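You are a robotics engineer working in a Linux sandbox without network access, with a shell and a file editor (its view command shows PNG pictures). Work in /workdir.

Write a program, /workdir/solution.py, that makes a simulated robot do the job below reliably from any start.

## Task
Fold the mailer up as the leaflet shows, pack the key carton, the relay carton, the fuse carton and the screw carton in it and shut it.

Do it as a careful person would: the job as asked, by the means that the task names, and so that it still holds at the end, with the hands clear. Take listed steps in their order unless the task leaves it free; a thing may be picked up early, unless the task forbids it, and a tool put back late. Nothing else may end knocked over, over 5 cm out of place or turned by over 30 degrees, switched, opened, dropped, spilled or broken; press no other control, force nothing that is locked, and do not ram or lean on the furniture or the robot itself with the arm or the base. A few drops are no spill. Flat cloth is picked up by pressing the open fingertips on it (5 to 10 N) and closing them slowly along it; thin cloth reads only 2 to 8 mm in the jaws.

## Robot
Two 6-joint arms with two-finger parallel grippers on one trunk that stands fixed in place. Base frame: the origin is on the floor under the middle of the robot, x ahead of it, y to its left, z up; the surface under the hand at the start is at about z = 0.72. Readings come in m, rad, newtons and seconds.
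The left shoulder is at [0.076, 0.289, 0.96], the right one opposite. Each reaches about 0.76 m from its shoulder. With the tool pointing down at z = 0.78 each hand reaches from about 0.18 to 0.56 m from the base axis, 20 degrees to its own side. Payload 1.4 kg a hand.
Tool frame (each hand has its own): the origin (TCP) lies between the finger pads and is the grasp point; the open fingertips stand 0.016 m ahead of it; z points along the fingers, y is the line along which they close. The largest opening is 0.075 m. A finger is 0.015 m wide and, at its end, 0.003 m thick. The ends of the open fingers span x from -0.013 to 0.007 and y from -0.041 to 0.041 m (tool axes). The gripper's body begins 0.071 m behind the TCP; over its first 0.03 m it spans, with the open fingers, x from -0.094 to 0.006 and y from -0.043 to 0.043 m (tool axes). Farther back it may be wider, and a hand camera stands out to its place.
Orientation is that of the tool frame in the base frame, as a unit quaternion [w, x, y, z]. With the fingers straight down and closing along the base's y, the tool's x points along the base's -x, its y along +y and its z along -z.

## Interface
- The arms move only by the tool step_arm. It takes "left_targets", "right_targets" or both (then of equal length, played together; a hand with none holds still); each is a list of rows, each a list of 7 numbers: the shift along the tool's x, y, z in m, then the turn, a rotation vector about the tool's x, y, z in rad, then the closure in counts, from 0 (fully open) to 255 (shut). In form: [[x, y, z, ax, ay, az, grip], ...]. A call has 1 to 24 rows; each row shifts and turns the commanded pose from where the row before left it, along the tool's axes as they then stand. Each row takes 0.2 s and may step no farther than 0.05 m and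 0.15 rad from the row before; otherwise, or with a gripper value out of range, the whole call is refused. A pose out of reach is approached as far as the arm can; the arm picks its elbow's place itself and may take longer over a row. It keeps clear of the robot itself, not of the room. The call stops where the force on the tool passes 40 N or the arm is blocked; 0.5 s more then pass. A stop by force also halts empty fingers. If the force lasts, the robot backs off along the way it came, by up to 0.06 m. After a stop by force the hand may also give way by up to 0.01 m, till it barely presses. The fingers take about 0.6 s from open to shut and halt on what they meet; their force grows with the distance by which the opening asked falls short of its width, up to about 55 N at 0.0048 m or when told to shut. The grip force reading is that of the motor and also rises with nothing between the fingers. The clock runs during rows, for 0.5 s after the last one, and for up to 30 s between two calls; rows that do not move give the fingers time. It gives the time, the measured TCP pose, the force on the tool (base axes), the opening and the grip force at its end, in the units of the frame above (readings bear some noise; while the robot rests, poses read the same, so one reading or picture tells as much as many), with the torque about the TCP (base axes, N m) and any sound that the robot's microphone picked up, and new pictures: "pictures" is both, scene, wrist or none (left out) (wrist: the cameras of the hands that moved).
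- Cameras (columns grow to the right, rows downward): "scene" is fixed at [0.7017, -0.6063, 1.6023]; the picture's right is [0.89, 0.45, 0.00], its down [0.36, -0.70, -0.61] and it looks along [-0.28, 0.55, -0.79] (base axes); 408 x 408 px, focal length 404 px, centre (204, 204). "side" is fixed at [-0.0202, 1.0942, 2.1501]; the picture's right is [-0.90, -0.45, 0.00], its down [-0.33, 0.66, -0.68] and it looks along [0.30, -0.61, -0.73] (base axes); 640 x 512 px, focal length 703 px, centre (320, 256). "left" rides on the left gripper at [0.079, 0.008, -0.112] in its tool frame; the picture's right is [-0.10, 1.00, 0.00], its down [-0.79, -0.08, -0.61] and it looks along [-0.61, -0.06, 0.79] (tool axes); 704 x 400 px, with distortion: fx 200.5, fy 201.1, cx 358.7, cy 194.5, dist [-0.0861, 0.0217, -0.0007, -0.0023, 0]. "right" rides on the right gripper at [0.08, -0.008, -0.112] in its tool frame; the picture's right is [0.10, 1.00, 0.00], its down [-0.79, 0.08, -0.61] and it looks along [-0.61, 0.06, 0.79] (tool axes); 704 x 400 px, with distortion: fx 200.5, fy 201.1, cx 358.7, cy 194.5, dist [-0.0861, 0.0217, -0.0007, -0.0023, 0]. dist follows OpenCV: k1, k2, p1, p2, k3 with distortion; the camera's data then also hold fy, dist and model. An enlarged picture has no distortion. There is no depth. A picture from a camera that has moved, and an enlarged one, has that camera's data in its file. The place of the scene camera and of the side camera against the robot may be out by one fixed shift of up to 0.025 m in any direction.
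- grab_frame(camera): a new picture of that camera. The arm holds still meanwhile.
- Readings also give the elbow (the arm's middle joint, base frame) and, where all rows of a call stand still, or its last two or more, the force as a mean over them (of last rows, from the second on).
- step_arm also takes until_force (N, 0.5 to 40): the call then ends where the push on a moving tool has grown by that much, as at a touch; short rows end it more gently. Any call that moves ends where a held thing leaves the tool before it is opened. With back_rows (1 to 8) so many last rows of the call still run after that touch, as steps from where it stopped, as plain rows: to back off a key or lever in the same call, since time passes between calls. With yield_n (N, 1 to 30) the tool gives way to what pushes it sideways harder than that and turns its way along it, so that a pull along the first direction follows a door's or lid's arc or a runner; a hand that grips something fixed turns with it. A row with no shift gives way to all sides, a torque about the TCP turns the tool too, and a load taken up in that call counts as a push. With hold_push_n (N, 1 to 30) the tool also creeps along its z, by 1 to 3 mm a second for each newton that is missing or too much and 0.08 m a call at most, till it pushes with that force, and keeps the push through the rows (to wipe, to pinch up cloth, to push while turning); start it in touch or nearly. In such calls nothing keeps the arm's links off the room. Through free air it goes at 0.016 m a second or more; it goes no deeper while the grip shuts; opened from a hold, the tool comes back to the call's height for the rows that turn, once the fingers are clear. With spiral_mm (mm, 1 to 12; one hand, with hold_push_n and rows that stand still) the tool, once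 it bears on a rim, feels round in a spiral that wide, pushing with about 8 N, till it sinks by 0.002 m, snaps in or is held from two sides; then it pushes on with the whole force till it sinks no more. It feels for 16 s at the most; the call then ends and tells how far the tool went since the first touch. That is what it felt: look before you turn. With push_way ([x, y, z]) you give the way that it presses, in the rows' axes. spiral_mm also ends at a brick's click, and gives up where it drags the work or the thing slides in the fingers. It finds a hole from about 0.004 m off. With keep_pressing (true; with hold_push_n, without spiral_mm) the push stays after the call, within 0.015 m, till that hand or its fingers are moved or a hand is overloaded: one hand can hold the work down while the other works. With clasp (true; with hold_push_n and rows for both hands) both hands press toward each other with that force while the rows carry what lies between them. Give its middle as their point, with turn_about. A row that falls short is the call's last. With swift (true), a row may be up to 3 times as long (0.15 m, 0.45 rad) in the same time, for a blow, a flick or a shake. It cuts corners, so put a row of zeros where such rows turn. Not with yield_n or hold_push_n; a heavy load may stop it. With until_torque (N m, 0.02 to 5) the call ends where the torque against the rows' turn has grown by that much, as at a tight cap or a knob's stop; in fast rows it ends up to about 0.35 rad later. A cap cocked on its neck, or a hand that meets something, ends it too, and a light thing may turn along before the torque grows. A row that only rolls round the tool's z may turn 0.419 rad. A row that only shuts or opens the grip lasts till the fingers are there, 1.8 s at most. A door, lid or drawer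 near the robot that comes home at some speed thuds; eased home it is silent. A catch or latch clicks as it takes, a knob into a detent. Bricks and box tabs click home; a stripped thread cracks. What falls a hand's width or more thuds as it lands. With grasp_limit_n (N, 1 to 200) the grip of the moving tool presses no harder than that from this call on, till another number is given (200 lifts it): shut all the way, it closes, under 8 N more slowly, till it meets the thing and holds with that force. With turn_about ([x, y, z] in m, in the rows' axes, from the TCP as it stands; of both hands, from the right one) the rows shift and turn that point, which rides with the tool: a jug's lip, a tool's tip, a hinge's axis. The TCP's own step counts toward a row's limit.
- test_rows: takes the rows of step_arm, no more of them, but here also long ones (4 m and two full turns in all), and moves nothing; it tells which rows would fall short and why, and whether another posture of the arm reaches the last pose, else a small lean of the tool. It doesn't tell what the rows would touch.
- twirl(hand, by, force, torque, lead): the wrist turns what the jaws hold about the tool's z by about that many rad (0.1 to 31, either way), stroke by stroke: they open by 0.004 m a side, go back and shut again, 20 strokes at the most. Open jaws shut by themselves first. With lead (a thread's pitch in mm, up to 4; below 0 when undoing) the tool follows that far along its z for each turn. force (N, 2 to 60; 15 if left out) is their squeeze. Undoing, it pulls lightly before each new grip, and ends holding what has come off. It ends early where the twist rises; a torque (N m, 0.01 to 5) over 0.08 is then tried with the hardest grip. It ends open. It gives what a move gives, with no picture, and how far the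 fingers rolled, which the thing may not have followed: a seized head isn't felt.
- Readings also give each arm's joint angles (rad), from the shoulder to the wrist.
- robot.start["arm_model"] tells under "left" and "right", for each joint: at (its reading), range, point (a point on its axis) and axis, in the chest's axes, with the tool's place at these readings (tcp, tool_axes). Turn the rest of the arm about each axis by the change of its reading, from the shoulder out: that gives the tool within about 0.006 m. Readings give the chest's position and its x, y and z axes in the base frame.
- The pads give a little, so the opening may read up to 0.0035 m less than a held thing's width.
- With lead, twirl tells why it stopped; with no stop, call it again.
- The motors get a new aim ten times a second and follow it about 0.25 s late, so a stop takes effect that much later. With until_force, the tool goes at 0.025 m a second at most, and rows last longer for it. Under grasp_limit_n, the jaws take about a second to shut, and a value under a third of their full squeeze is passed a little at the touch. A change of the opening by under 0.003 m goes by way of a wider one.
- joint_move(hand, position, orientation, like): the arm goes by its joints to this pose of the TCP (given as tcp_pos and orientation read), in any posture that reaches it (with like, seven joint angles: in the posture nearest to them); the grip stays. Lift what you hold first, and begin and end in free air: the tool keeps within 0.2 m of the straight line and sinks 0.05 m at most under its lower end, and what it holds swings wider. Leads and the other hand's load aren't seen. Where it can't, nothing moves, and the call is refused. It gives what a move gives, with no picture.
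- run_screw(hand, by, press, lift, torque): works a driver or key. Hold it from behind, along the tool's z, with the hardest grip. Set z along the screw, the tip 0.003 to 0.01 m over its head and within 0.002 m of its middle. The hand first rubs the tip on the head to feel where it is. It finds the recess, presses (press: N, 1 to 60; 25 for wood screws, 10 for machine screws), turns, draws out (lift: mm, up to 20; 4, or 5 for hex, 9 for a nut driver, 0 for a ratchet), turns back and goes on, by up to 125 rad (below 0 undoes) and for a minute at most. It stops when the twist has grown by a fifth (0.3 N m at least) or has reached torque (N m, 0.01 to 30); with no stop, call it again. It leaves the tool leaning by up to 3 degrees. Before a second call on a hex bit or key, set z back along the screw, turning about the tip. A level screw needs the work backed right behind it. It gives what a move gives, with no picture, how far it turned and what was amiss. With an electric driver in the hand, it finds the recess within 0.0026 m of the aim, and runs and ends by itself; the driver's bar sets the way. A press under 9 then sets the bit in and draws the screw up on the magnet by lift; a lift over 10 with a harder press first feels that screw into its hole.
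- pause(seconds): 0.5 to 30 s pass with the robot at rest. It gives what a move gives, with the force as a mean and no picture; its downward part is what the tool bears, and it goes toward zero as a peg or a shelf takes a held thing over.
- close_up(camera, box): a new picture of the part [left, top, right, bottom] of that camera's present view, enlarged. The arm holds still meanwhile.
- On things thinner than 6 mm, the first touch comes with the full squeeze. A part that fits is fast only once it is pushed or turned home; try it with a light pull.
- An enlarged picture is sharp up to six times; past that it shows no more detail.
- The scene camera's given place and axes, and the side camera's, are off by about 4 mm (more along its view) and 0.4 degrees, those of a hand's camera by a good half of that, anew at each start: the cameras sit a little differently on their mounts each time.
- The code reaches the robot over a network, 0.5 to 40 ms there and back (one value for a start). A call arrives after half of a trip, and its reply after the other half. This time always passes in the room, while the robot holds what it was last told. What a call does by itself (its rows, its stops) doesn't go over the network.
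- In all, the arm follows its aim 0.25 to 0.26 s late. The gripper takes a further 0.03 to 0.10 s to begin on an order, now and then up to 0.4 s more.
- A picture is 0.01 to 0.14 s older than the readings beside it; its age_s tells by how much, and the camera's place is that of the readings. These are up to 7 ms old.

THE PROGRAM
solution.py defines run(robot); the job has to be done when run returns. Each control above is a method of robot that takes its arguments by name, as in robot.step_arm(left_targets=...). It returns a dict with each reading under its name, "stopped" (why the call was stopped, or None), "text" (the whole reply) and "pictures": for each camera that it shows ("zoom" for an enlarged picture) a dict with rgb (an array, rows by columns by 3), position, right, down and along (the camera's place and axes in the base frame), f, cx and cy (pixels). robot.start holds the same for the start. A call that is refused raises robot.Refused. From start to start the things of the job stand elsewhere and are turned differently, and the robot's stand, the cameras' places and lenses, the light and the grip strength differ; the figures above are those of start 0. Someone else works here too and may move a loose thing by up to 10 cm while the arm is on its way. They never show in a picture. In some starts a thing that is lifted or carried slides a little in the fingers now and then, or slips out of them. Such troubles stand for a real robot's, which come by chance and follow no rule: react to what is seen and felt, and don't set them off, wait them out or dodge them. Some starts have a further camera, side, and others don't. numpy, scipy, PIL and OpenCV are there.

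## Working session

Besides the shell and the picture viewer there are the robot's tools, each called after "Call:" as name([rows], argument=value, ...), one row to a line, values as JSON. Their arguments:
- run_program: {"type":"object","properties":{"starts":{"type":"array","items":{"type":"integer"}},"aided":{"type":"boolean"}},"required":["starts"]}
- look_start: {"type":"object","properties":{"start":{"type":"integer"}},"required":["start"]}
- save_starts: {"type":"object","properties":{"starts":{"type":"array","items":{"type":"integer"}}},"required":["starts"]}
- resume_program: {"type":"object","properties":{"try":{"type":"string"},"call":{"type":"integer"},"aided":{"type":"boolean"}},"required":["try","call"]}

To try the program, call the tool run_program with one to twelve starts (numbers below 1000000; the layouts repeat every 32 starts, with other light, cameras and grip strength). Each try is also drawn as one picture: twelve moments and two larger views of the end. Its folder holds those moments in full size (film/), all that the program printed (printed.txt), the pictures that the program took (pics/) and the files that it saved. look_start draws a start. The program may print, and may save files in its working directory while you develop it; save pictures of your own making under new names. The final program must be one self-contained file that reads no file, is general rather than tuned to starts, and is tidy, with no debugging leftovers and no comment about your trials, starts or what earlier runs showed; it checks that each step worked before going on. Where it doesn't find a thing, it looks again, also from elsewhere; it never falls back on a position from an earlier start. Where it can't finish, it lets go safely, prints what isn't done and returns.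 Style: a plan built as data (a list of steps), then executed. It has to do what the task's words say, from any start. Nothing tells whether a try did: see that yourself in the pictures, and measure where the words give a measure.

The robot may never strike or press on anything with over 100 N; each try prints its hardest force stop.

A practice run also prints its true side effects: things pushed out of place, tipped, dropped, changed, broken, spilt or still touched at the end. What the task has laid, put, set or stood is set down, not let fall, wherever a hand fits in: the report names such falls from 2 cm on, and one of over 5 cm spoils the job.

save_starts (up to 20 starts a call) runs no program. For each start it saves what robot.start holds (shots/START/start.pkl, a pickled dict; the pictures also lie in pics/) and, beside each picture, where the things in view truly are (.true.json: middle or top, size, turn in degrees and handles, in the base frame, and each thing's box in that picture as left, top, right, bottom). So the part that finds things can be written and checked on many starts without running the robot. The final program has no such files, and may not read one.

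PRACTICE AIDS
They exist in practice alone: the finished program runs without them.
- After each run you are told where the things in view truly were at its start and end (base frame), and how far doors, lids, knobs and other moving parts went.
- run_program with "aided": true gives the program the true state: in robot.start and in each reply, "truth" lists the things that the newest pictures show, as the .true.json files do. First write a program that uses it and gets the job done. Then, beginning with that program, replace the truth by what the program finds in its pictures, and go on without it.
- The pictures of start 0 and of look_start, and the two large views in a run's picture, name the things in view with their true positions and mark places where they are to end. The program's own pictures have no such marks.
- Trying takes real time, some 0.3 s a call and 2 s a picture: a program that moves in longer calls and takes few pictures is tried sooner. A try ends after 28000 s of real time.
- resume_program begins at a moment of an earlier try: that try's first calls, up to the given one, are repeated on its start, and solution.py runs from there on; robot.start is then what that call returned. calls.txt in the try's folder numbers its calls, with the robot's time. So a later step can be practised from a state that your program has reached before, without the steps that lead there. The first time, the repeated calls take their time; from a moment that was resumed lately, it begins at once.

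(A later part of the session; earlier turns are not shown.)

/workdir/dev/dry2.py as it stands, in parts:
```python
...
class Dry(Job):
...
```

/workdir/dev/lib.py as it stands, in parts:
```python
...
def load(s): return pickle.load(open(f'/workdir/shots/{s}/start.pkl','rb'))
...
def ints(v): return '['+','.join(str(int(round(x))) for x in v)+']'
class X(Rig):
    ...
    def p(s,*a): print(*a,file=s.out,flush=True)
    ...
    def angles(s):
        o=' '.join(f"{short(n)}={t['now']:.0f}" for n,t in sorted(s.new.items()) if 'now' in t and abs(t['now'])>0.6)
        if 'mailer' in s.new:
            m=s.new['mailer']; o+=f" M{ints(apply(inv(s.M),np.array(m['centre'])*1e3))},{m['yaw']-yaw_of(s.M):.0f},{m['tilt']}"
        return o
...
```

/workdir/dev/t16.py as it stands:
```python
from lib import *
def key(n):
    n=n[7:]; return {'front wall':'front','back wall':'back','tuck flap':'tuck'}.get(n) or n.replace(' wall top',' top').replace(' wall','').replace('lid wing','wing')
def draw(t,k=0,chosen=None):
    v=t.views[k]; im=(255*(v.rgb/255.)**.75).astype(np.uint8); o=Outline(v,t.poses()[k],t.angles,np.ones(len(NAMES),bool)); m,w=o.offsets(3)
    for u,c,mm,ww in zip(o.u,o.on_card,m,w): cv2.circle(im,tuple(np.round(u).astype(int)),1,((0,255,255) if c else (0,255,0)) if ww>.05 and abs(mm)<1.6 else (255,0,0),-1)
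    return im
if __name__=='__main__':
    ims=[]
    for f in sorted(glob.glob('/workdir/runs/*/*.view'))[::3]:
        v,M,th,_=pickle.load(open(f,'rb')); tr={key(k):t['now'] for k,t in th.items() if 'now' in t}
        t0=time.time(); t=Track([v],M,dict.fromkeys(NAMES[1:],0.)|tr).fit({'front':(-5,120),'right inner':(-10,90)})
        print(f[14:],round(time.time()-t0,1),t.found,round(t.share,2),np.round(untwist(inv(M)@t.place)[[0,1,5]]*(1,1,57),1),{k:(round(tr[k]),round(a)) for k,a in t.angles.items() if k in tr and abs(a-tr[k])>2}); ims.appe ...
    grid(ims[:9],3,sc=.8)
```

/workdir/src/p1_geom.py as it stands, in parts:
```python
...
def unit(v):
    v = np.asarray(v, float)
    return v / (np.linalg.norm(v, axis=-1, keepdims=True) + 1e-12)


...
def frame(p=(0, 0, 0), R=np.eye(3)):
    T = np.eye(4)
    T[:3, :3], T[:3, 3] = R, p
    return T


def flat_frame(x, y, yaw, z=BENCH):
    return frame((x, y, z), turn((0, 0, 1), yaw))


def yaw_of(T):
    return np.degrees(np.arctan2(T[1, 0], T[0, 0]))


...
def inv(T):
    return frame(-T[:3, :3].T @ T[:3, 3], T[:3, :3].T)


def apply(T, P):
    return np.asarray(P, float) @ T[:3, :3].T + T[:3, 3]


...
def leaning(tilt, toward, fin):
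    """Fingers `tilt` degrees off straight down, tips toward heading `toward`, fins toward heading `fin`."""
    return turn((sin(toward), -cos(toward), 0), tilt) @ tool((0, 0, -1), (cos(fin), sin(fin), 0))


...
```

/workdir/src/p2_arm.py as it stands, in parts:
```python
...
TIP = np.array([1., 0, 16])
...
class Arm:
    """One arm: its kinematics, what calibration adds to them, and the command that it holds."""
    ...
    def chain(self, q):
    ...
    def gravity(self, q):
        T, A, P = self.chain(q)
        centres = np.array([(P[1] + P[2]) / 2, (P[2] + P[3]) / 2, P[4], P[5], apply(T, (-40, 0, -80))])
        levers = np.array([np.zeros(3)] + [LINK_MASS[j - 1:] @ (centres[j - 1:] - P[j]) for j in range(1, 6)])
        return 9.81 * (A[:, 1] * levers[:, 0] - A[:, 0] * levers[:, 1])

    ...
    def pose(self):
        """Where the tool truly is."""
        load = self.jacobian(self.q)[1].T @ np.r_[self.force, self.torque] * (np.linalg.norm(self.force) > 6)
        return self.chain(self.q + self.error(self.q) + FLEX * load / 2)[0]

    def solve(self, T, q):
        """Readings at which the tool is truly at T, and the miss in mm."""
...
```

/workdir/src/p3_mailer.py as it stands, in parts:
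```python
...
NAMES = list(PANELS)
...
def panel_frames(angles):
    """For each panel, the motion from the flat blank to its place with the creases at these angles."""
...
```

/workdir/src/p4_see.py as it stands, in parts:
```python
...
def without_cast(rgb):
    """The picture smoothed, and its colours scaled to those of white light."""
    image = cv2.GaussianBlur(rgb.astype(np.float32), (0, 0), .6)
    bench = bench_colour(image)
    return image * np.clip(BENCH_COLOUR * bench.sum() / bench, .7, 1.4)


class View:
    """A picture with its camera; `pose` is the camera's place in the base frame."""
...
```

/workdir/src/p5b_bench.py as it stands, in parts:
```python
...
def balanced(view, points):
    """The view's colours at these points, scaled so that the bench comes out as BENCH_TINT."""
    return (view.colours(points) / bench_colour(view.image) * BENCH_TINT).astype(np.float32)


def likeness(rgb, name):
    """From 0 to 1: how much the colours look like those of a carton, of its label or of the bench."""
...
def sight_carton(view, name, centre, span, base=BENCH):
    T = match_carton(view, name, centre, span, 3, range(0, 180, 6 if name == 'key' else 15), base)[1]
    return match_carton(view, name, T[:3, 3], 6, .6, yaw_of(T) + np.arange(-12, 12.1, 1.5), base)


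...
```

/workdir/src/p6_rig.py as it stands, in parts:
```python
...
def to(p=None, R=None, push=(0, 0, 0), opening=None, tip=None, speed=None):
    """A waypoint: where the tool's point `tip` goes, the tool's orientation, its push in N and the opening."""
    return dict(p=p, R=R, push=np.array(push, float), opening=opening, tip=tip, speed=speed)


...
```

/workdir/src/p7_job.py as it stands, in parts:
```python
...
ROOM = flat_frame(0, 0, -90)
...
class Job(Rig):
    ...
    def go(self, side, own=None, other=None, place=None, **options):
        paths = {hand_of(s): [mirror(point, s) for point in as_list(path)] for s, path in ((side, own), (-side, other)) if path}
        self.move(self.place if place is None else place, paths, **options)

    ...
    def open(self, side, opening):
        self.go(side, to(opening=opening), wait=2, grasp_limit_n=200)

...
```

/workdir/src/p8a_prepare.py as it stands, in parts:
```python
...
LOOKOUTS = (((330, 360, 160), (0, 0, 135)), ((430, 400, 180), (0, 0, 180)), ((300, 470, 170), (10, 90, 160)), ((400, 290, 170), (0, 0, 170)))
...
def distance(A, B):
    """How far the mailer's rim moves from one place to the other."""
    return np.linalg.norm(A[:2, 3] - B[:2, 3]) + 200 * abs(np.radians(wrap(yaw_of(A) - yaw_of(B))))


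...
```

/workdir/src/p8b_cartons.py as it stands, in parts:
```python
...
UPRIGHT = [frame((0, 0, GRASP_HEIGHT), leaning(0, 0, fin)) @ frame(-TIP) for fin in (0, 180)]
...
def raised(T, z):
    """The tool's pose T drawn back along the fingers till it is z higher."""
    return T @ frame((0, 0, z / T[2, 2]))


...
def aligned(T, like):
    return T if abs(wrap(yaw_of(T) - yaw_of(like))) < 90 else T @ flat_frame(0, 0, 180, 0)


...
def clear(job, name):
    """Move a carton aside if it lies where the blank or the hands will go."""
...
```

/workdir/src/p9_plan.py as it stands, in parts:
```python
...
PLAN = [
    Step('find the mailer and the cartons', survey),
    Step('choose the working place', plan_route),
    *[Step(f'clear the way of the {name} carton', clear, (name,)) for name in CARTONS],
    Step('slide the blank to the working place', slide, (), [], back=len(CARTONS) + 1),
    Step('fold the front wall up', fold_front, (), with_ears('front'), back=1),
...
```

View /tmp/m.png

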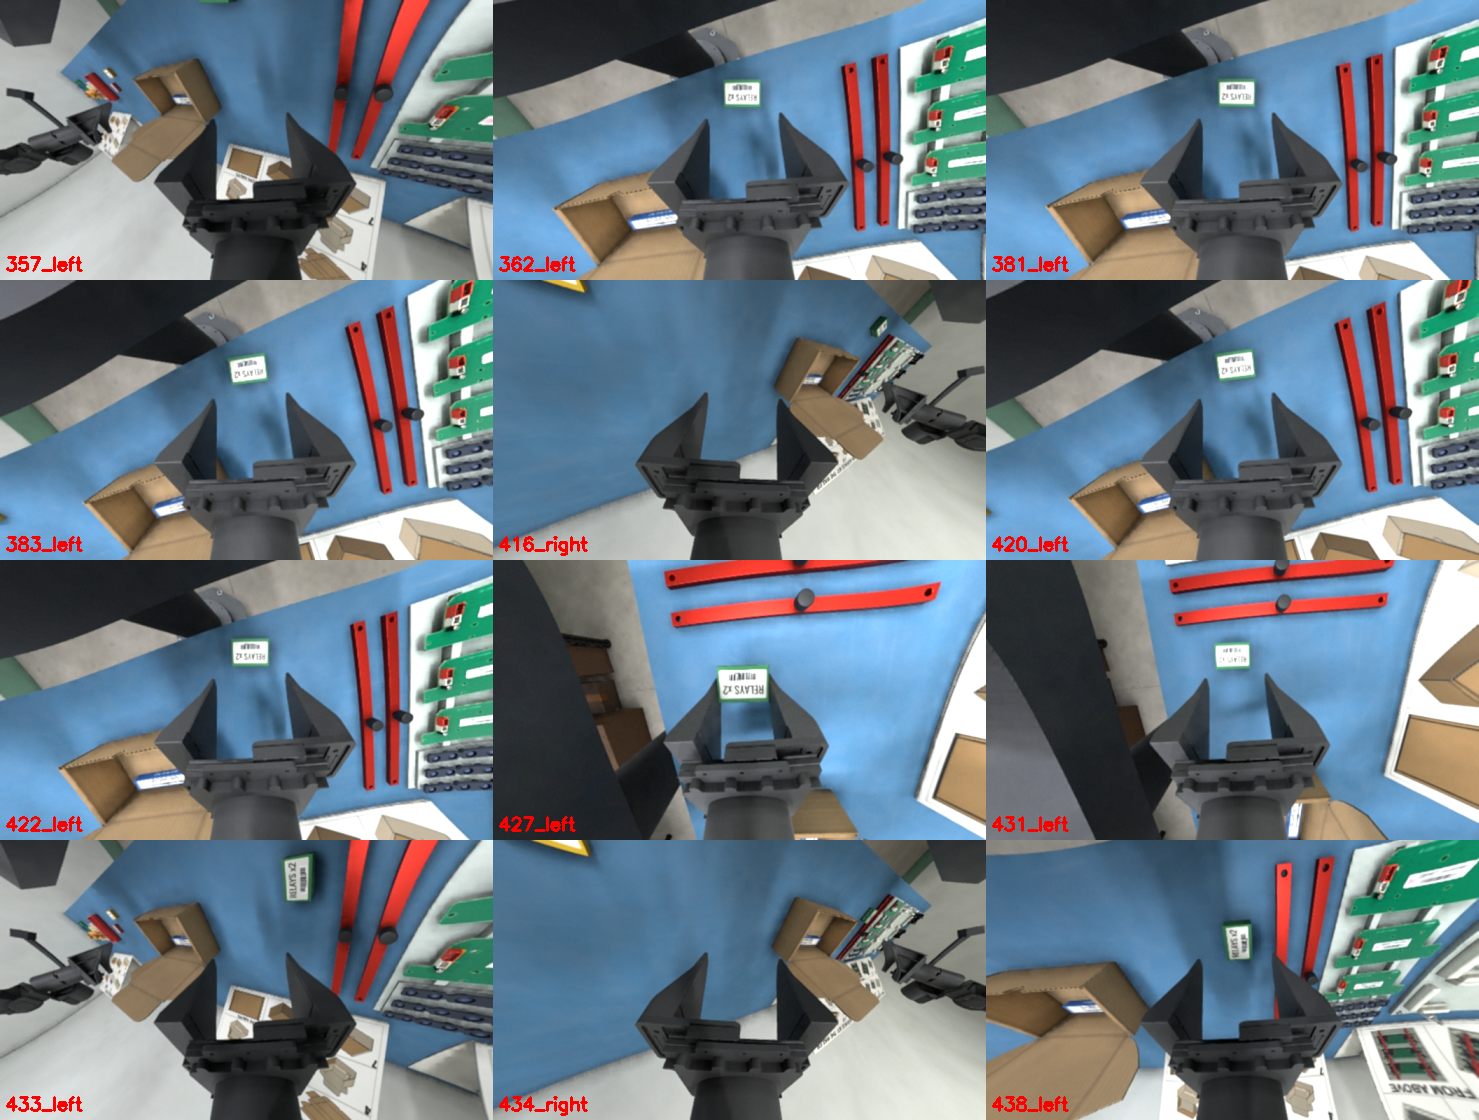

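```bash
cd /workdir/dev; cat lib.py | head -30; ls ../shots | head -40 | tr '\n' ' '; cat > /tmp/w1.py <<'E'
import sys; sys.path.insert(0,'/workdir/dev')
from lib import *
import pickle,json,glob
st=pickle.load(open('/workdir/shots/7/start.pkl','rb'))
arm=Arm(st,'left')
np.set_printoptions(precision=2,suppress=True)
for n in (362,381,383,401,420,422,427):
    d=json.load(open(f'/workdir/runs/101_start231/pics/{n}_left.json'))
    C=frame(np.array(d['position'])*1e3,np.array([d['right'],d['down'],d['along']]).T)
    T=C@inv(arm.nominal_mount)
    for dz in (0,-60):
        G=raised(T,dz); q,m=arm.solve(G,arm.at)
        print(n,dz,'tcp',G[:3,3].round(),'z',G[:3,2],'q',q, 'tau',arm.gravity(q).round()[:3])
        print('   ',[tuple(p.round().astype(int)) for p in arm.chain(q)[2]])
print(arm.range)
E
python3 /tmp/w1.py | sed 's/np.int64//g'
```

```text
import sys,glob,pickle,time,json
from collections import Counter
for _f in sorted(glob.glob('/workdir/src/p*.py')): exec(compile(open(_f).read(),_f,'exec'),globals())
np.set_printoptions(precision=2, suppress=True, linewidth=200)
def load(s): return pickle.load(open(f'/workdir/shots/{s}/start.pkl','rb'))
def truth(s):
    th={}
    for f in glob.glob(f'/workdir/shots/{s}/pics/*.true.json'):
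        for t in json.load(open(f))['things']: th[t['name']]=t
    return th
def grid(ims,cols,name='/workdir/v/a.png',sc=1):
    H=max(i.shape[0] for i in ims); W=max(i.shape[1] for i in ims); o=np.zeros((H*((len(ims)+cols-1)//cols),W*cols,3),np.uint8)
    for k,i in enumerate(ims): o[k//cols*H:k//cols*H+i.shape[0],k%cols*W:k%cols*W+i.shape[1]]=i
    if sc!=1: o=cv2.resize(o,None,fx=sc,fy=sc,interpolation=cv2.INTER_AREA)
    cv2.imwrite(name,o[:,:,::-1])
def short(n):
    S={'mailer front wall':'F','mailer back wall':'B','mailer lid':'lid','mailer tuck flap':'tuck'}
    return S.get(n) or ''.join(w[0] for w in n.split()[1:])
def ints(v): return '['+','.join(str(int(round(x))) for x in v)+']'
class X(Rig):
    flat=NAMES; ang={}
    def __init__(s,robot,state=None):
        s.full=open('full.txt','w'); s.out=open('log.txt','w'); s.robot=robot
        if state:
            s.__dict__.update(pickle.load(open(state,'rb'))); return
        s.calls=0; s.th={}; s.new={}; Rig.__init__(s,robot); s.note(robot.start)
        s.cams={k:View(v) for k,v in robot.start['pictures'].items() if k not in HANDS}
        s.start=[n for n in range(32) if np.abs(np.array(truth(n)['mailer']['centre'])-s.th['mailer']['centre']).max()<.0015][0] if s.th else None
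    def p(s,*a): print(*a,file=s.out,flush=True)
    def note(s,r):
0 1 10 11 12 13 14 15 16 17 18 19 2 20 21 22 23 24 25 26 27 28 29 3 30 31 4 5 6 7 8 9 362 0 tcp [264. 202. 806.] z [-0.42  0.09 -0.9 ] q [0.37 0.64 1.88 1.05 1.5  0.14] tau [   0. 8008. 3159.]
    [((60), (300), (919)), ((79), (293), (960)), ((225), (236), (1172)), ((403), (167), (1008)), ((408), (165), (924)), ((360), (181), (909))]
362 -60 tcp [236. 208. 746.] z [-0.42  0.09 -0.9 ] q [0.39 0.74 2.04 0.79 1.5  0.15] tau [   0. 7687. 2188.]
    [((60), (300), (919)), ((78), (293), (960)), ((243), (226), (1155)), ((375), (172), (947)), ((380), (170), (863)), ((332), (187), (847))]
381 0 tcp [264. 201. 805.] z [-0.42  0.09 -0.9 ] q [0.37 0.64 1.88 1.05 1.5  0.14] tau [   0. 8037. 3159.]
    [((60), (300), (919)), ((79), (293), (960)), ((226), (235), (1172)), ((404), (166), (1007)), ((409), (164), (924)), ((361), (180), (908))]
381 -60 tcp [236. 207. 745.] z [-0.42  0.09 -0.9 ] q [0.39 0.74 2.04 0.79 1.49 0.16] tau [   0. 7715. 2190.]
    [((60), (300), (919)), ((78), (292), (960)), ((244), (225), (1154)), ((376), (171), (946)), ((381), (169), (862)), ((333), (186), (847))]
383 0 tcp [268. 198. 807.] z [-0.4   0.14 -0.91] q [0.42 0.65 1.85 1.06 1.54 0.05] tau [   0. 8149. 3240.]
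    [((60), (300), (919)), ((78), (292), (960)), ((223), (227), (1171)), ((401), (147), (1011)), ((407), (145), (927)), ((360), (164), (911))]
383 -60 tcp [242. 207. 747.] z [-0.4   0.14 -0.91] q [0.43 0.74 2.01 0.8  1.53 0.06] tau [   0. 7827. 2299.]
    [((60), (300), (919)), ((78), (292), (960)), ((241), (218), (1154)), ((375), (156), (949)), ((380), (154), (866)), ((334), (174), (850))]
401 0 tcp [273. 195. 807.] z [-0.38  0.13 -0.92] q [0.42 0.64 1.85 1.05 1.53 0.07] tau [   0. 8200. 3318.]
    [((60), (300), (919)), ((78), (292), (960)), ((222), (227), (1172)), ((402), (147), (1014)), ((409), (143), (930)), ((363), (163), (913))]
401 -60 tcp [248. 203. 747.] z [-0.38  0.13 -0.92] q [0.43 0.74 2.   0.8  1.53 0.07] tau [   0. 7916. 2407.]
    [((60), (300), (919)), ((78), (292), (960)), ((240), (218), (1155)), ((377), (155), (952)), ((384), (152), (869)), ((338), (171), (852))]
420 0 tcp [270. 195. 805.] z [-0.38  0.13 -0.91] q [0.42 0.64 1.85 1.04 1.53 0.07] tau [   0. 8177. 3276.]
    [((60), (300), (919)), ((78), (292), (960)), ((223), (227), (1171)), ((401), (147), (1011)), ((408), (144), (928)), ((362), (163), (911))]
420 -60 tcp [245. 203. 745.] z [-0.38  0.13 -0.91] q [0.43 0.75 2.01 0.79 1.53 0.08] tau [   0. 7885. 2352.]
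    [((60), (300), (919)), ((78), (292), (960)), ((241), (217), (1154)), ((376), (155), (950)), ((382), (152), (867)), ((336), (172), (850))]
422 0 tcp [265. 201. 805.] z [-0.42  0.09 -0.9 ] q [0.37 0.64 1.88 1.04 1.5  0.14] tau [   0. 8047. 3163.]
    [((60), (300), (919)), ((79), (293), (960)), ((226), (236), (1172)), ((404), (166), (1007)), ((410), (164), (924)), ((362), (180), (908))]
422 -60 tcp [237. 207. 745.] z [-0.42  0.09 -0.9 ] q [0.39 0.75 2.04 0.78 1.49 0.15] tau [   0. 7730. 2197.]
    [((60), (300), (919)), ((78), (293), (960)), ((244), (225), (1154)), ((376), (172), (946)), ((381), (169), (862)), ((333), (186), (846))]
427 0 tcp [311. 281. 774.] z [-0.03  0.42 -0.91] q [ 0.47  0.55  2.22  0.6   1.95 -1.09] tau [   0. 6896. 2658.]
    [((60), (300), (919)), ((78), (291), (960)), ((200), (228), (1186)), ((330), (162), (980)), ((350), (151), (900)), ((315), (184), (876))]
427 -60 tcp [309. 309. 714.] z [-0.03  0.42 -0.91] q [ 0.38  0.74  2.28  0.31  1.97 -1.18] tau [   0. 7089. 1606.]
    [((60), (300), (919)), ((78), (293), (960)), ((243), (226), (1156)), ((326), (192), (920)), ((350), (183), (840)), ((313), (212), (815))]
[[-2.58  3.02]
 [-1.54  2.06]
 [ 0.03  3.05]
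 [-1.54  1.54]
 [ 0.03  3.11]
 [-2.06  2.06]]
```

View /workdir/runs/101_start231/film/09_694s.png

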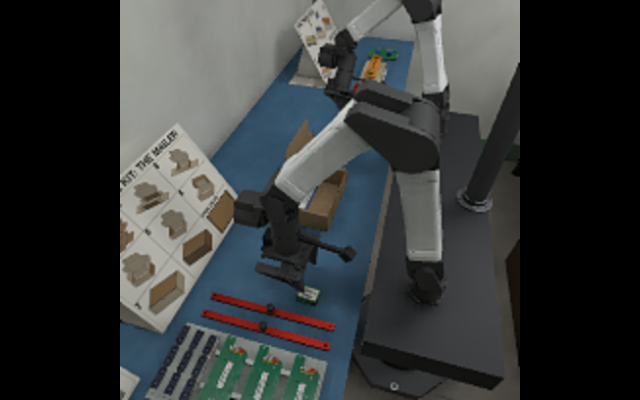

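```bash
cd /workdir; cat dev/over.py | cut -c1-240; ls runs | awk -F_ '{print $1}' | sort -un | tail -14 | tr '\n' ' '; find runs -name 'car*.pk' | awk -F/ '{print $2}' | sort | uniq -c | tail -30 | awk '{printf "%s:%s ",$2,$1}'
```

```text
"""Dev overlay: logs, records views, saves states, resumes."""
import sys,os; sys.path.insert(0,'/workdir/dev')
import lib
from lib import *
from t16 import key
import traceback
def where():
    f=sys._getframe(); o=[]
    while f:
        if '/src/p8' in f.f_code.co_filename: o.append(f'{f.f_code.co_name}:{f.f_lineno}')
        f=f.f_back
    return o[0] if o else '-'
def SH(n): return {'front':'F','back':'B','lid':'lid','tuck':'tuck'}.get(n) or ''.join(w[0] for w in n.split())
def tframe(t): return flat_frame(*np.array(t['centre'][:2])*1e3,t['yaw'],z=t['foot_top_z'][0]*1e3)
class Dev(Job):
    def __init__(s,robot,fix=True):
        s.robot=robot; s.full=open('full.txt','w'); s.out=open('log.txt','w'); s.tr=open('trace.txt','w'); s.step=0; s.r=robot.start
        if robot.start['t']>0:
            me=np.r_[robot.start['t']/50,robot.start['left_joint angles'],robot.start['right_joint angles']]
            c=[(round(np.abs(np.array(k)-me).max(),3),-int(f.split('/')[3][:3]),f) for f in glob.glob('/workdir/runs/*/s*.key') for k in [json.load(open(f))]]
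            d,_,f=min(c); s.__dict__.update(pickle.load(open(f[:-3]+'st','rb'))); s.p('resumed',f[14:],d)
        else:
            s.calls=0; s.th={}; s.new={}; Job.__init__(s,robot); s.note(robot.start)
        s.fix=fix; s.troubles=[]; s.__dict__.pop("failures",0)
        for a in s.arms.values(): a.adrift=getattr(a,'adrift',False)
    def p(s,*a): print(*a,file=s.out,flush=True); print('>>',*a,file=s.tr,flush=True)
    def note(s,r):
        s.full.write(f'#{s.calls} '+r['text']+'\n\n'); s.full.flush(); s.r=r
        if r.get('truth') and r.get('pictures'): s.new.update({t['name']:t for t in r['truth']}); s.th.update(s.new)
    def call(s,c,**k):
        if c=='step_arm': s.new={}
        try: r=Job.call(s,c,**k)
        except s.robot.Refused as e: s.p('  REFUSED',where(),str(e)[:200]); raise
        s.calls+=1; s.note(r)
        if 'left the tool' in (r.get('stopped') or ''): s.p(f'  #{s.calls} {where()} left the tool')
        if 'left_tcp_pos' in r: s.key=[r['t']/50,*r['left_joint angles'],*r['right_joint angles']]
        return r
    def move(s,place,paths,**k):
        try: Job.move(s,place,paths,**k)
        finally:
            M=np.eye(4) if s.place is None else s.place; o=f"#{s.calls} {s.r.get('t',0):.0f}s {where()} "
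            for h in paths:
                a=s.arms[h]; t=apply(inv(M)@a.pose(),a.tip); o+=f"{h[0].upper()}{ints(t)} e{ints(t-apply(inv(M)@a.aim,a.tip))} F{ints(M[:3,:3].T@a.force)} "
                if a.room(a.goal)<.06: o+=f'!!room{a.goal} '
                if abs(a.gap-a.opening)>1.5: o+=f"gap{a.gap:.1f} "
            extra=[l for l in s.r['text'].split('\n') if not l.startswith(('left_','right_','t:','chest','stopped','stops so')) and 'joints allow' not in l]
            if s.r.get('stopped'): o+='STOP '+s.r['stopped'][:150]
            if extra: o+=' | '+' '.join(extra)[:200]
            if any(f in SPY[0] for f in stack()) and not s.r.get('stopped'):
                r0=s.r; s.call('grab_frame',camera='scene'); o+=' {'+' '.join(f'{SH(n)}{t:.1f}' for n,t in s.truths().items() if n.split()[-1] in SPY[1] and abs(t)>2)+s.off()+'}'; s.r=r0
            print(o,file=s.tr,flush=True)
            if 'STOP' in o or '!!' in o or (extra and 'click' not in o): s.p('  '+o)
    def look(s,*c):
        V=Job.look(s,*c)
        for v in V: v.call=s.calls; v.th=dict(s.new)
        s.last=V; return V
    def dump(s,name,obj):
        def lean(v):
            w=object.__new__(View); w.__dict__.update(v.__dict__); w.image=None; w.arm=None; return w
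        obj=dict(obj); obj['views']=[lean(v) for v in obj['views']]; pickle.dump(obj,open(f'{name}{s.calls:03d}.pk','wb'))
    def truths(s): return {key(k):t['now'] for k,t in s.new.items() if 'now' in t and k.startswith('mailer')}
    def off(s):
        if 'mailer' not in s.new: return ''
        d=inv(tframe(s.new['mailer']))@s.place; return f" d{ints(d[:2,3])},{yaw_of(d):.1f}"+(f" tilt{s.new['mailer']['tilt']}" if s.new['mailer']['tilt'] else '')
    def see(s,loose=(),side=None):
        P,A,err=s.place,dict(s.angles),None; c0=s.calls
        try: Job.see(s,loose,side)
        except Trouble as e: err=e
        tr=s.truths(); d=inv(P)@s.place; s.dump('see',dict(views=s.last,place=P,angles=A,loose=loose,truth=tr,after=s.place,mailer=s.new.get('mailer')))
        o=f"  see#{s.calls} {TR[0].share:.2f}/{TR[0].found:.0f}{'+'*(s.calls-c0>2)} mv{ints(d[:2,3])},{yaw_of(d):.1f}{s.off()} "
        for n in creases_in(loose):
            o+=f"{SH(n)}{s.angles[n]:.0f}"+(f"({tr[n]:.0f})" if n in tr and abs(tr[n]-s.angles[n])>2 else '')+' '
            if n in tr and abs(tr[n]-s.angles[n])>6:
                o+='OVR ' if s.fix else 'BAD '
                if s.fix: s.angles[n]=tr[n]
        o+=' '.join(f"[{SH(n)}{t:.0f}]" for n,t in tr.items() if n not in creases_in(loose) and abs(t-s.angles[n])>6)
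        s.p(o)
        if err: raise err
    def save(s):
        json.dump(s.key,open(f's{s.calls}.key','w'))
        pickle.dump({k:v for k,v in s.__dict__.items() if k not in('full','out','tr','robot','r','last')},open(f's{s.calls}.st','wb'))
    def zoom(s,name,cam='scene',p=(0,0,30),half=70):
        c=s.cam; u=c.project(apply(inv(c.pose)@s.place,p)); r=s.call('close_up',camera=cam,box=[int(u[0]-half),int(u[1]-half),int(u[0]+half),int(u[1]+half)])
        cv2.imwrite(name+'.png',r['pictures']['zoom']['rgb'][:,:,::-1])
TR=[None]; SPY=[(),()]
_fit=Track.fit
def fit(t,loose): TR[0]=t; return _fit(t,loose)
Track.fit=fit
def cerr(job,name,T):
    t=job.new.get(name+' carton') or job.th.get(name+' carton')
    if T is None or t is None: return 'None' if T is None else ints(T[:2,3])
    return f"{ints(T[:2,3])} d{ints(T[:2,3]-np.array(t['centre'][:2])*1e3)},{wrap(yaw_of(T)-t['yaw']-90*(name in ('fuse','screw')),180):.0f}"+(f" tilt{t['tilt']}" if t['tilt'] else '')
_see_carton,_locate=lib.see_carton,lib.locate
def see_carton(job,side,name,T,*a):
    R=_see_carton(job,side,name,T,*a); job.dump('car',dict(views=job.last,name=name,T=T,a=a,R=R)); job.p(f'  {where()}#{job.calls} {name[0]} {cerr(job,name,R)}'); return R
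def locate(job,name,views=(),**k):
    if views and name=='key': job.dump('sur',dict(views=views,th=job.th,place=job.place))
    T=_locate(job,name,views,**k); job.p(f'  locate {name[0]} {cerr(job,name,T)}')
    t=job.th.get(name+' carton')
    if job.fix and t and np.linalg.norm(T[:2,3]-np.array(t['centre'][:2])*1e3)>35: job.p('  OVR'); return tframe(t)@flat_frame(0,0,90*(name in ('fuse','screw')),0)
    return T
lib.see_carton,lib.locate=see_carton,locate
def devrun(robot,last=99,fix=True,tries=3,skip=()):
    job=Dev(robot,fix); lib.TRIES=tries
    if not hasattr(job,'cam'): job.cam=View(robot.start['pictures']['scene']); job.cam.rgb=job.cam.image=None
    def wrapped(k,st):
        def act(job,*a):
            job.step=k; c=job.calls; t0=time.process_time()
            if k in skip: return
            if c: job.save()
            print(f'== {k} {st.title}',file=job.tr)
            try: st.action(job,*a)
            except (Trouble,robot.Refused) as e:
                job.p(f'{k} {st.action.__name__}{a} #{c}-{job.calls} FAIL {str(e)[:150]}')
                if job.place is not None: job.zoom(f'z{job.calls:03d}',half=90); job.p('   ',' '.join(f'{SH(n)}{t:.0f}' for n,t in job.truths().items() if abs(t)>2),job.off())
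                raise
            if job.calls>c: job.p(f"{k} {st.action.__name__} #{c} {job.key[0]*50:.0f}s"+(job.off() if k==0 else '')+(f' cpu{time.process_time()-t0:.0f}' if time.process_time()-t0>8 else ''))
            if st.action is plan_route: job.p(f'  edge{job.bench.edge:.0f} goal{ints(job.route[-1][:2,3])}')
        return st._replace(action=act)
    try: left=execute(job,[wrapped(k,st) for k,st in enumerate(PLAN[:last+1])],job.step)
    except Exception: job.p(traceback.format_exc()[-900:]); return job
    if not left and last<len(PLAN)-1: job.step=last+1; job.save()
    job.p('END',len(left),job.calls); return job
def stack():
    f=sys._getframe(); o=[]
    while f: o.append(f.f_code.co_name); f=f.f_back
    return o
088 089 090 091 092 093 094 095 096 097 098 099 100 101 092_start82:9 092_start93:12 092_start97:9 094_start108:24 094_start36:21 094_start40:26 094_start54:24 094_start62:6 094_start70:24 094_start71:22 094_start74:21 094_start79:25 094_start82:11 094_start97:24 096_start160:18 096_start162:19 096_start169:25 096_start171:6 096_start173:22 096_start174:6 096_start177:23 096_start179:11 096_start180:22 096_start183:20 096_start184:23 096_start189:26 099_start171:6 099_start200:12 099_start206:6 099_start210:11 
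```

```bash
cd /workdir/dev; grep -n "class View" -A32 ../src/p4_see.py | cut -c1-200; grep -h "set_down:" ../runs/09[0-9]*/log.txt | grep -v "left the" | awk '{n[$2]++; if($3=="None") m[$2]++} END{for(k in n) print k,n[k],m[k]+0}'; grep "set_down:.*None" ../runs/09[0-9]*/log.txt | head -30 | cut -c1-100; ls ../runs/096_start160 | head -30 | tr '\n' ' '
```

```text
19:class View:
20-    """A picture with its camera; `pose` is the camera's place in the base frame."""
21-
22-    def __init__(self, picture, arm=None):
23-        self.arm, self.rgb = arm, picture['rgb']
24-        self.image = without_cast(self.rgb)
25-        self.focal = np.array([picture['f'], picture.get('fy', picture['f'])])
26-        self.centre = np.array([picture['cx'], picture['cy']]) - .5
27-        self.dist = np.array(picture.get('dist', np.zeros(4)), float)
28-        if arm:
29-            self.q, self.gap, self.pose = arm.q, arm.gap, arm.pose() @ arm.mount
30-        else:
31-            axes = np.column_stack([picture['right'], picture['down'], picture['along']])
32-            self.pose = frame(np.array(picture['position']) * 1e3, Rotation.from_matrix(axes).as_matrix())
33-
34-    def project(self, P):
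35-        """Pixels of points given in the camera's frame."""
36-        x, y = np.moveaxis(np.clip(P[..., :2] / np.maximum(P[..., 2:], 1), -3, 3), -1, 0)
37-        k1, k2, p1, p2 = self.dist[:4]
38-        r = x * x + y * y
39-        s = 1 + k1 * r + k2 * r * r
40-        x, y = x * s + 2 * p1 * x * y + p2 * (r + 2 * x * x), y * s + p1 * (r + 2 * y * y) + 2 * p2 * x * y
41-        return np.stack([x, y], -1) * self.focal + self.centre
42-
43-    def holds(self, P, border=3):
44-        u = self.project(P)
45-        return (P[..., 2] > 20) & (u > border).all(-1) & (u < np.array(self.rgb.shape[1::-1]) - 1 - border).all(-1)
46-
47-    def colours(self, points):
48-        """The colours at points of the base frame; black where they are out of the picture."""
49-        P = apply(inv(self.pose), points)
50-        return self.sample(self.project(P)) * self.holds(P)[..., None]
51-
804s 1 0
674s 1 0
807s 1 0
676s 1 0
k 41 1
678s 1 0
r 37 0
s 38 0
f 36 0
803s 1 0
../runs/094_start36/log.txt:  set_down:85#319 k None
calls.txt car025.pk car030.pk car034.pk car272.pk car279.pk car283.pk car294.pk car302.pk car306.pk car317.pk car324.pk car328.pk car340.pk car345.pk car349.pk car355.pk car363.pk car367.pk film film.png full.txt log.txt pics printed.txt s110.key s110.st s115.key s115.st s121.key 
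```

```bash
cd /workdir/dev; cat > /tmp/h1.py <<'E'
import sys; sys.path.insert(0,'/workdir/dev')
from lib import *
import lib,__main__
__main__.View=lib.View
R=defaultdict(list)
for f in sorted(glob.glob('/workdir/runs/09*/car*.pk')):
    d=pickle.load(open(f,'rb'))
    if d['a']!=(30,): continue
    v=d['views'][0]; v.image=without_cast(v.rgb); T=d['T']
    s,S=sight_carton(v,d['name'],T[:3,3],30,T[2,3]); S=aligned(S,T); sh=inv(T)@S
    R[d['name']].append((s,*sh[:2,3],yaw_of(sh),distance(S,T),f[14:]))
for n,L in R.items():
    a=np.array([l[:5] for l in L]); print(n,len(L),'score',np.percentile(a[:,0],[0,5,50,100]),'|x|',np.percentile(abs(a[:,1]),[50,90,100]),'|y|',np.percentile(abs(a[:,2]),[50,90,100]),'yaw',np.percentile(abs(a[:,3]),[50,90,100]))
    for l in sorted(L)[:3]+sorted(L,key=lambda l:-l[4])[:3]: print('   ',np.array(l[:5]),l[5])
E
python3 /tmp/h1.py; grep -B3 -A6 "set_down:85#319" ../runs/094_start36/log.txt | cut -c1-150
```

```text
relay 50 score [0.27 0.5  0.72 0.86] |x| [ 1.2   3.59 17.41] |y| [ 2.98  4.74 10.19] yaw [ 3.53  6.57 52.35]
    [  0.27  17.41  -3.55 -52.35 200.49] 092_start82/car037.pk
    [ 0.43 -0.6   0.   -7.62 27.18] 096_start169/car030.pk
    [ 0.47  0.61  1.8  -1.89  8.5 ] 094_start97/car029.pk
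    [  0.27  17.41  -3.55 -52.35 200.49] 092_start82/car037.pk
    [ 0.69 -0.03 -2.96 -7.91 30.98] 094_start79/car344.pk
    [ 0.64  3.06 -4.1  -6.56 28.56] 094_start70/car362.pk
fuse 53 score [0.41 0.62 0.81 0.9 ] |x| [2.4  5.27 9.  ] |y| [1.26 2.95 4.2 ] yaw [1.18 4.85 7.69]
    [ 0.41  0.    0.   -0.08  0.28] 092_start97/car037.pk
    [ 0.44  1.2   1.2   2.97 12.06] 094_start97/car041.pk
    [0.51 2.4  0.01 0.13 2.84] 091_start67/car037.pk
    [ 0.82  0.01 -2.36  7.69 29.6 ] 094_start71/car358.pk
    [ 0.76  2.46 -1.68  6.52 26.03] 094_start36/car363.pk
    [ 0.8   0.62 -1.77  6.57 25.33] 094_start74/car406.pk
screw 59 score [0.61 0.68 0.76 0.9 ] |x| [2.12 5.63 7.2 ] |y| [1.8 3.6 5.4] yaw [1.36 6.18 8.57]
    [ 0.61 -4.2  -0.01  0.13  4.64] 096_start160/car345.pk
    [ 0.65  2.51  1.71  3.25 16.3 ] 096_start189/car447.pk
    [ 0.68  2.4  -2.36  4.47 19.25] 092_start53/car313.pk
    [ 0.72  6.53  3.09  8.57 37.76] 094_start97/car409.pk
    [ 0.7   5.38  1.83  8.03 34.3 ] 092_start37/car366.pk
    [ 0.74  6.57  1.31  7.03 31.69] 096_start177/car429.pk
key 57 score [0.32 0.36 0.63 0.81] |x| [ 2.55  4.77 16.71] |y| [1.2  6.21 6.77] yaw [0.58 2.61 5.04]
    [ 0.32 -1.89  6.18 -4.75 25.04] 092_start53/car268.pk
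    [ 0.32 -4.22  6.2   0.16  8.28] 091_start67/car296.pk
    [  0.33 -16.71  -6.42   2.13  25.93] 094_start36/car319.pk
    [  0.33 -16.71  -6.42   2.13  25.93] 094_start36/car319.pk
    [ 0.45  4.24 -3.91 -5.04 25.16] 092_start70/car344.pk
    [ 0.32 -1.89  6.18 -4.75 25.04] 092_start53/car268.pk
  see#310 0.73/686 mv[0,-1],-0.2 d[-10,-9],2.0 F91 B88 [rw-1] [lt81] [li98]
  pick:53#312 k [398,318] d[-20,8],1
  see#317 0.71/352 mv[0,0],0.4 d[-10,-9],2.4 [rw-1] [lt81] [li98]
  set_down:85#319 k None
  pack:198#323 k [420,-6] d[-10,6],2
  see#327 0.73/697 mv[0,0],-0.3 d[-11,-9],2.0 F90 B88 [rw-1] [lt81] [li98]
24 pack #307 632s
  see#331 0.73/696 mv[0,0],-0.1 d[-10,-9],2.0 F90 B88 [rw-1] [lt81] [li98]
  pick:53#333 r [520,360] d[-20,12],6
  see#339 0.71/354 mv[0,0],0.3 d[-10,-9],2.3 [lt81] [rw-1] [li98]
```

```bash
cd /workdir/dev; cat > /tmp/h2.py <<'E'
import sys; sys.path.insert(0,'/workdir/dev')
from lib import *
import lib,__main__
__main__.View=lib.View
from PIL import Image
def pic(f):
    d=json.load(open(f[:-3]+'json')); d['rgb']=np.array(Image.open(f).convert('RGB')); return View(d)
def prof(v,T):
    xs=np.arange(-10,140,5.); P=apply(T,np.array([[(x,y,16) for y in (-6,-3,0,3,6)] for x in xs]).reshape(-1,3)).reshape(len(xs),5,3)
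    return likeness(balanced(v,P),'label').max(1)
def show(v,T,tag):
    if (apply(inv(T),v.pose[:3,3]))[0]<0: T=T@flat_frame(0,0,180,0)
    s,S=sight_carton(v,'key',T[:3,3],80,T[2,3]); sh=inv(T)@aligned(S,T)
    print(f'{tag:28s} {s:.2f}',sh[:2,3].round(),round(yaw_of(sh)),''.join(str(min(9,int(x*10))) for x in prof(v,T)))
for f in sorted(glob.glob('/workdir/runs/09*/car*.pk')):
    d=pickle.load(open(f,'rb'))
    if d['a']!=(30,) or d['name']!='key': continue
    v=d['views'][0]; v.image=without_cast(v.rgb); show(v,d['T'],f[14:])
arm=Arm(load(16),'left'); v=pic('/workdir/runs/101_start240/pics/327_left.png'); T=v.pose@inv(arm.nominal_mount)@inv(UPRIGHT[0]); show(v,T,'240')
E
python3 /tmp/h2.py
```

```text
091_start67/car296.pk        0.32 [-4.  6.] 0 378889999999980064004000000000
091_start72/car027.pk        0.69 [-4. -1.] 0 999999999999990000000000000000
091_start72/car347.pk        0.42 [-2.  7.] 1 279999999999990044202000000000
091_start76/car027.pk        0.67 [-2.  1.] 0 799999999999990000000000000000
092_start108/car027.pk       0.63 [-3.  0.] -2 019999999999990000000000000000
092_start37/car027.pk        0.77 [-4. -1.] -1 999999999999990000000000000000
092_start37/car331.pk        0.56 [-1.  3.] -2 999999999999990031000500000000
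092_start53/car268.pk        0.32 [-2.  6.] -5 068888989999990073003000000000
092_start54/car028.pk        0.80 [-1. -1.] 0 999999999999993000000000000000
092_start70/car027.pk        0.61 [5. 0.] -2 000199999999999000000000000000
092_start70/car344.pk        0.45 [-4.  4.] -5 999999999999990776705000000000
092_start71/car027.pk        0.67 [-3. -1.] 0 399999999999990000000000000000
092_start71/car286.pk        0.56 [-1.  5.] -3 999999999999990032100000000000
092_start79/car318.pk        0.58 [-4.  4.] -1 699999999999990000000000000000
092_start82/car027.pk        0.67 [0. 0.] 0 289999999999999000000000000000
092_start93/car027.pk        0.67 [-3.  1.] 0 699999999999990000000000000000
094_start108/car029.pk       0.72 [-3.  1.] 0 999999999999990000000000000000
094_start108/car317.pk       0.52 [-3.  7.] 0 499999999999990033200200000000
094_start36/car029.pk        0.76 [-4. -1.] 0 999999999999990000000000000000
094_start36/car319.pk        0.35 [49.  7.] 2 046999999999995042102000000000
094_start40/car029.pk        0.80 [-2. -1.] 0 999999999999990000000000000000
094_start40/car351.pk        0.49 [-2.  5.] 0 199999999999990010000000000000
094_start54/car030.pk        0.72 [-1. -1.] 0 999999999999990000000000000000
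094_start54/car347.pk        0.54 [-4.  5.] -1 599999999999990911000000000000
094_start70/car029.pk        0.65 [ 2. -0.] 1 000899999999999000000000000000
094_start70/car341.pk        0.38 [-1.  3.] -2 378888889999980075604000000000
094_start71/car029.pk        0.79 [-3. -1.] 0 999999999999990000000000000000
094_start71/car300.pk        0.57 [-2.  4.] -3 499999999999990000000900000000
094_start74/car363.pk        0.43 [-1.  6.] -1 299999999999990042002000000000
094_start79/car029.pk        0.67 [ 1. -0.] -2 866999999999990000000000000000
094_start79/car291.pk        0.37 [-5.  3.] -3 589999999988870953302000000000
094_start82/car043.pk        0.77 [-1. -1.] 0 567999999999996000000000000000
094_start97/car329.pk        0.71 [-4. -1.] 0 999999999999990000000000000000
094_start97/car345.pk        0.57 [-5.  4.] -2 999999999999990600000000000000
096_start160/car030.pk       0.56 [-2.  1.] -1 999999999999990000000000000000
096_start160/car279.pk       0.45 [-2.  4.] -3 599999999999990044301800000000
096_start162/car292.pk       0.48 [-1.  3.] -4 999999999999997092101000000000
096_start169/car305.pk       0.63 [ 6. -1.] 1 469799999999998000000000000000
096_start169/car322.pk       0.40 [-5.  2.] -1 069899999999980952043000000000
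096_start171/car030.pk       0.77 [-4.  1.] -1 999999999999990000000000000000
096_start173/car030.pk       0.70 [-2.  1.] 0 999999999999990000000000000000
096_start173/car339.pk       0.46 [-2.  7.] 1 269999999999990010000000000000
096_start174/car030.pk       0.79 [-3.  1.] 0 999999999999990000000000000000
096_start177/car328.pk       0.67 [-4.  1.] -1 999999999990000000000000000000
096_start177/car345.pk       0.52 [-5.  4.] 0 999999999999990420000000000000
096_start179/car030.pk       0.72 [-1. -1.] 2 999999999999990000000000000000
096_start180/car030.pk       0.79 [0. 0.] 0 999999999999999000000000000000
096_start180/car312.pk       0.54 [-2.  7.] 0 699999999999990021001900000000
096_start183/car030.pk       0.80 [1. 1.] 0 999999999999999000000000000000
096_start183/car296.pk       0.55 [-2.  3.] -1 599999999999990044001000000000
096_start184/car301.pk       0.58 [-4.  6.] 1 999999999999990910000100000000
096_start189/car030.pk       0.81 [-2. -0.] 0 999999999999990000000000000000
096_start189/car380.pk       0.57 [-4.  6.] 0 799999999999990011000000000000
099_start171/car030.pk       0.77 [-4.  1.] -1 999999999999990000000000000000
099_start200/car030.pk       0.76 [-4. -1.] 0 999999999999990000000000000000
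099_start206/car030.pk       0.65 [-5.  1.] 0 999999999999990000000000000000
099_start210/car031.pk       0.78 [-1.  0.] 0 439979999999991000000000000000
240                          0.43 [-63.   5.] 1 990001111111121120000900000000
```

```bash
cd /workdir; grep -n "^def carry" -A34 src/p8c_fold.py; grep -n "^def working_area" -B1 -A14 src/*.py | cut -d- -f3- | cut -c1-200; grep -n "^def round_box" -A4 src/*.py; cat dev/dry2.py | cut -c1-220
```

```text
326:def carry(job, spot, near=35):
327-    """Draw the mailer by its front wall to this spot, square to the robot."""
328-    goal = flat_frame(max(spot[0], job.bench.edge + 80), spot[1], -90)
329-    for _ in range(3):
330-        if distance(job.place, goal) < near and job.place[0, 3] > goal[0, 3] - 15:
331-            return
332-        side = LEFT if job.place[1, 3] > -130 else RIGHT
333-        take_front(job, side, 68, 34, 200)
334-        job.go(side, to((68, -62, 36)))
335-        job.place = goal
336-        job.go(side, [to((68, -62, 36), stance(0, 0, 180)), to((68, -62, 33))], speed=12, spin=.05, wait=2, carrying=True)
337-        leave_front(job, side)
338-        job.rest()
339-        job.see(WALLS)
340-    raise Trouble('the mailer is not at the working place')

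src/p8a_prepare.py:98:def working_area(job):
    """The part of the bench that the blank and the hands sweep."""
    areas = [outline for place in job.route[::3] + job.route[-1:] for outline in footprint(place)]
    for place in job.route[-1], flat_frame(*STATION, -90):
        areas += [rectangle(place @ frame((x, y, 0)), length, width) for x, y, length, width in SWEPT]
    return job.bench.stamp(areas + [round_box(flat_frame(*PACKING, -90))], 30)


NOOKS = {1: (162, -68, -45), 2: (162, 68, 45), 3: (116, 128.5, 15), 4: (97, 241, 35)}
CAGES = [((a, side), (b, -side)) for side in (RIGHT, LEFT) for a, b in ((1, 2), (2, 1), (1, 4), (4, 1), (1, 3), (3, 1), (3, 3))]


def nook_point(place, nook, out=0):
    (x, y, way), side = NOOKS[nook[0]], nook[1]
    return apply(place, (side * (x + out * cos(way)), y + out * sin(way), 0))
src/p8a_prepare.py:93:def round_box(place):
src/p8a_prepare.py-94-    """Where a hand that takes a carton would brush the folded box or its open lid."""
src/p8a_prepare.py-95-    return rectangle(place @ frame((0, 150, 0)), 490, 500)
src/p8a_prepare.py-96-
src/p8a_prepare.py-97-
"""Plays the plan with ideal arms; reports reach per step."""
import sys; sys.path.insert(0,'/workdir/dev')
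import lib
from lib import *
import multiprocessing as mp
cv2.setNumThreads(1)
def callers():
    f=sys._getframe(); o={}
    while f: o.setdefault(f.f_code.co_name,f); f=f.f_back
    return o
class R_:
    class Refused(Exception): pass
class Dry(Job):
    def __init__(s,n):
        r=R_(); r.start=load(n); Job.__init__(s,r); th=truth(n); m=th['mailer']; s.place=flat_frame(*np.array(m['centre'][:2])*1e3,m['yaw']); s.worst=[]; s.t=0; s.log=[]; s.trace=[]
        s.cartons={k:flat_frame(*np.array(th[k+' carton']['centre'][:2])*1e3,th[k+' carton']['yaw']+90*(k in('fuse','screw'))) for k in CARTONS}
        s.bench=Bench([View(p) for p in r.start['pictures'].values()],footprint(s.place)+[rectangle(T,CARTONS[k][0]+30,CARTONS[k][1]+30) for k,T in s.cartons.items()])
        for a in s.arms.values():
            a.command=(lambda T,push,a=a,f=a.command: s.cmd(a,f,T,push))
    def cmd(s,a,f,T,push):
        c=f(T,push); cam=apply(c,(86,0,-117)); plat=(cam[0]-190)/200 if 735<cam[2]<880 else 1; q,miss=a.solve(T,a.goal)
        room=a.room(q) if miss<1 else -1
        if room<.05:
            A=inv(T)@a.chain(a.goal+a.error(a.goal))[0]; room=-round(np.degrees(np.linalg.norm(untwist(A)[3:]))+100*int(np.linalg.norm(apply(A,a.tip)-a.tip)),1)
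        s.trace.append((a.hand,T,a.opening,s.place,dict(s.angles)))
        if min(room,plat)<.1:
            fs=[v for k,v in callers().items() if 'p8' in v.f_code.co_filename or k=='one']; s.worst.append((round(min(room,plat),2),a.hand[0]+'P'*int(plat<room),f'{fs[0].f_code.co_name}:{fs[0].f_lineno}'))
        return c
    def call(s,c,**k):
        s.t+=.6+.2*len(k.get('left_targets',k.get('right_targets',[]))); C=callers(); s.clicks+=1
        for h,a in s.arms.items():
            a.q=a.goal.copy(); a.force=np.zeros(3)
            if h+'_targets' in k:
                a.gap=a.opening
                if a.opening==0:
                    for n,g in(('take_front',2),('pinch_up',60),('lock_side',9),('pinch_wing',7),('pick',0),('lift',60),('bring',60),('set_down',60)):
                        if n in C: a.gap=g or C[n].f_locals['width']-1.5; break
        return dict(stopped=None,text='')
    def see(s,loose=(),side=None): s.t+=2
    def see_closely(s,side): return s.place
    def expect(s,n,lo,hi): s.angles[n]=30 if lo in(20,18) else 5 if hi==30 else 90
lib.see_carton=lambda job,side,name,T,span=0:T
def one(n):
    j=Dry(n); o=f'{n} edge{j.bench.edge:.0f}'; t0=time.time()
    for a,side in((j.arms['left'],-1),(j.arms['right'],1)): j.go(side,to(LOOKOUTS[1][0],leaning(*LOOKOUTS[1][1]),tip=TIP),place=ROOM)
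    for k,st in enumerate(PLAN[1:last],1):
        j.worst=[]; was={k:v for k,v in j.cartons.items()}
        if st.action is square_back: j.angles['back']=70
        try: st.action(j,*st.arguments)
        except Trouble as e: o+=f' [{st.title}: {e}]'; break
        if st.action is plan_route: o+=f' st{ints(j.route[-1][:2,3])}'
        if st.action is clear and was[st.arguments[0]] is not j.cartons[st.arguments[0]]: o+=f' {st.arguments[0][0]}{ints(j.cartons[st.arguments[0]][:2,3])}'
        if j.worst: o+=f' {k}:'+','.join(map(str,min(j.worst)))
    return o+f' t={j.t:.0f} cpu{time.time()-t0:.0f}'
if __name__=='__main__':
    last=int(sys.argv[1]); print('\n'.join(mp.Pool(2).map(one,eval(sys.argv[2]))))
```

```bash
cd /workdir/dev; cat > dry3.py <<'E'
"""Dry run: how near the wrist's block comes to the open lid while packing."""
from dry2 import *
PARK=[]
_park=lib.park
def park(job,name,area): PARK.append(name[0]+ints(job.cartons[name][:2,3])); _park(job,name,area)
lib.park=park
def one(n):
    j=Dry(n); o=f'{n}'
    for a,side in((j.arms['left'],-1),(j.arms['right'],1)): j.go(side,to(LOOKOUTS[1][0],leaning(*LOOKOUTS[1][1]),tip=TIP),place=ROOM)
    ang=dict.fromkeys(NAMES[1:],0.)|{'back':90,'lid':0}
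    G=np.array([(x,y,0) for x in range(-145,146,10) for y in range(125,301,10) if y<245 or abs(x)<104]); L=apply(panel_frames(ang)['lid'],G)
    for k,st in enumerate(PLAN[1:28],1):
        j.trace=[]; PARK.clear()
        if st.action is square_back: j.angles['back']=70
        try: st.action(j,*st.arguments)
        except Trouble as e: o+=f' [{st.title}: {e}]'; break
        if st.action is pack:
            best=(1e9,)
            for h,T,op,place,_ in j.trace:
                a=j.arms[h]; q=a.solve(T,a.at)[0]; _,A,P=a.chain(q); out=unit(P[3]-P[4]); ax=A[4]*np.sign(A[4]@(P[4]-P[5]))
                if abs(apply(inv(place),T[:3,3])[0])<170: continue
                W=np.array([P[4]+ax*t for t in (0,30,60)]); d=np.linalg.norm(W[:,None]-apply(place,L)[None],axis=2).min()
                best=min(best,(d,ints(T[:3,3])))
            o+=f' {st.arguments[0][0]}{best[0]:.0f}'+(best[1] if best[0]<45 else '')+(' PARK'+' '.join(PARK) if PARK else '')
    return o
if __name__=='__main__': print('\n'.join(mp.Pool(2).map(one,eval(sys.argv[1]))))
E
time python3 dry3.py "range(32)"
```

```text
0 k98 r70 f69 s69 PARKs[531,-413]
1 k98 r70 f69 s69
2 k98 r70 f69 s69
3 k98 r70 f69 s69
4 k98 r70 f69 s69
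5 k98 r70 f69 s69
6 k98 r69 f69 s69
7 k98 r5[258,199,791] PARKr[229,207] f69 s69
8 k98 r70 f69 s69
9 k98 PARKk[542,422] r70 f69 s69
10 k98 r70 f69 s69
11 k98 r70 f12[248,-250,820] PARKf[194,-284] s69
12 k97 r69 f69 PARKf[513,-479] s69
13 k98 r70 f69 s69
14 k98 r70 f69 s69 PARKs[293,-396]
15 k98 r70 f69 s69
16 k98 r70 f69 s69
17 k98 PARKk[226,393] r70 f69 PARKf[271,-353] s69
18 k98 r70 f69 PARKf[233,-535] s69
19 k98 r70 f69 s69
20 k98 r70 f69 s69
21 k98 r70 f69 s69
22 k98 r70 f69 s69
23 k98 r70 f69 s69
24 k98 r70 f69 PARKf[255,-370] s69
25 k98 r70 PARKr[558,313] f69 s69
26 k98 r70 f69 s69
27 k98 r70 f69 s69
28 k98 r70 f69 s69
29 k98 r6[254,198,801] PARKr[222,209] f69 s69
30 k98 r70 PARKr[248,287] f69 s69
31 k98 r70 f69 s69
real	1m28.262s
user	2m53.268s
sys	0m0.242s
```

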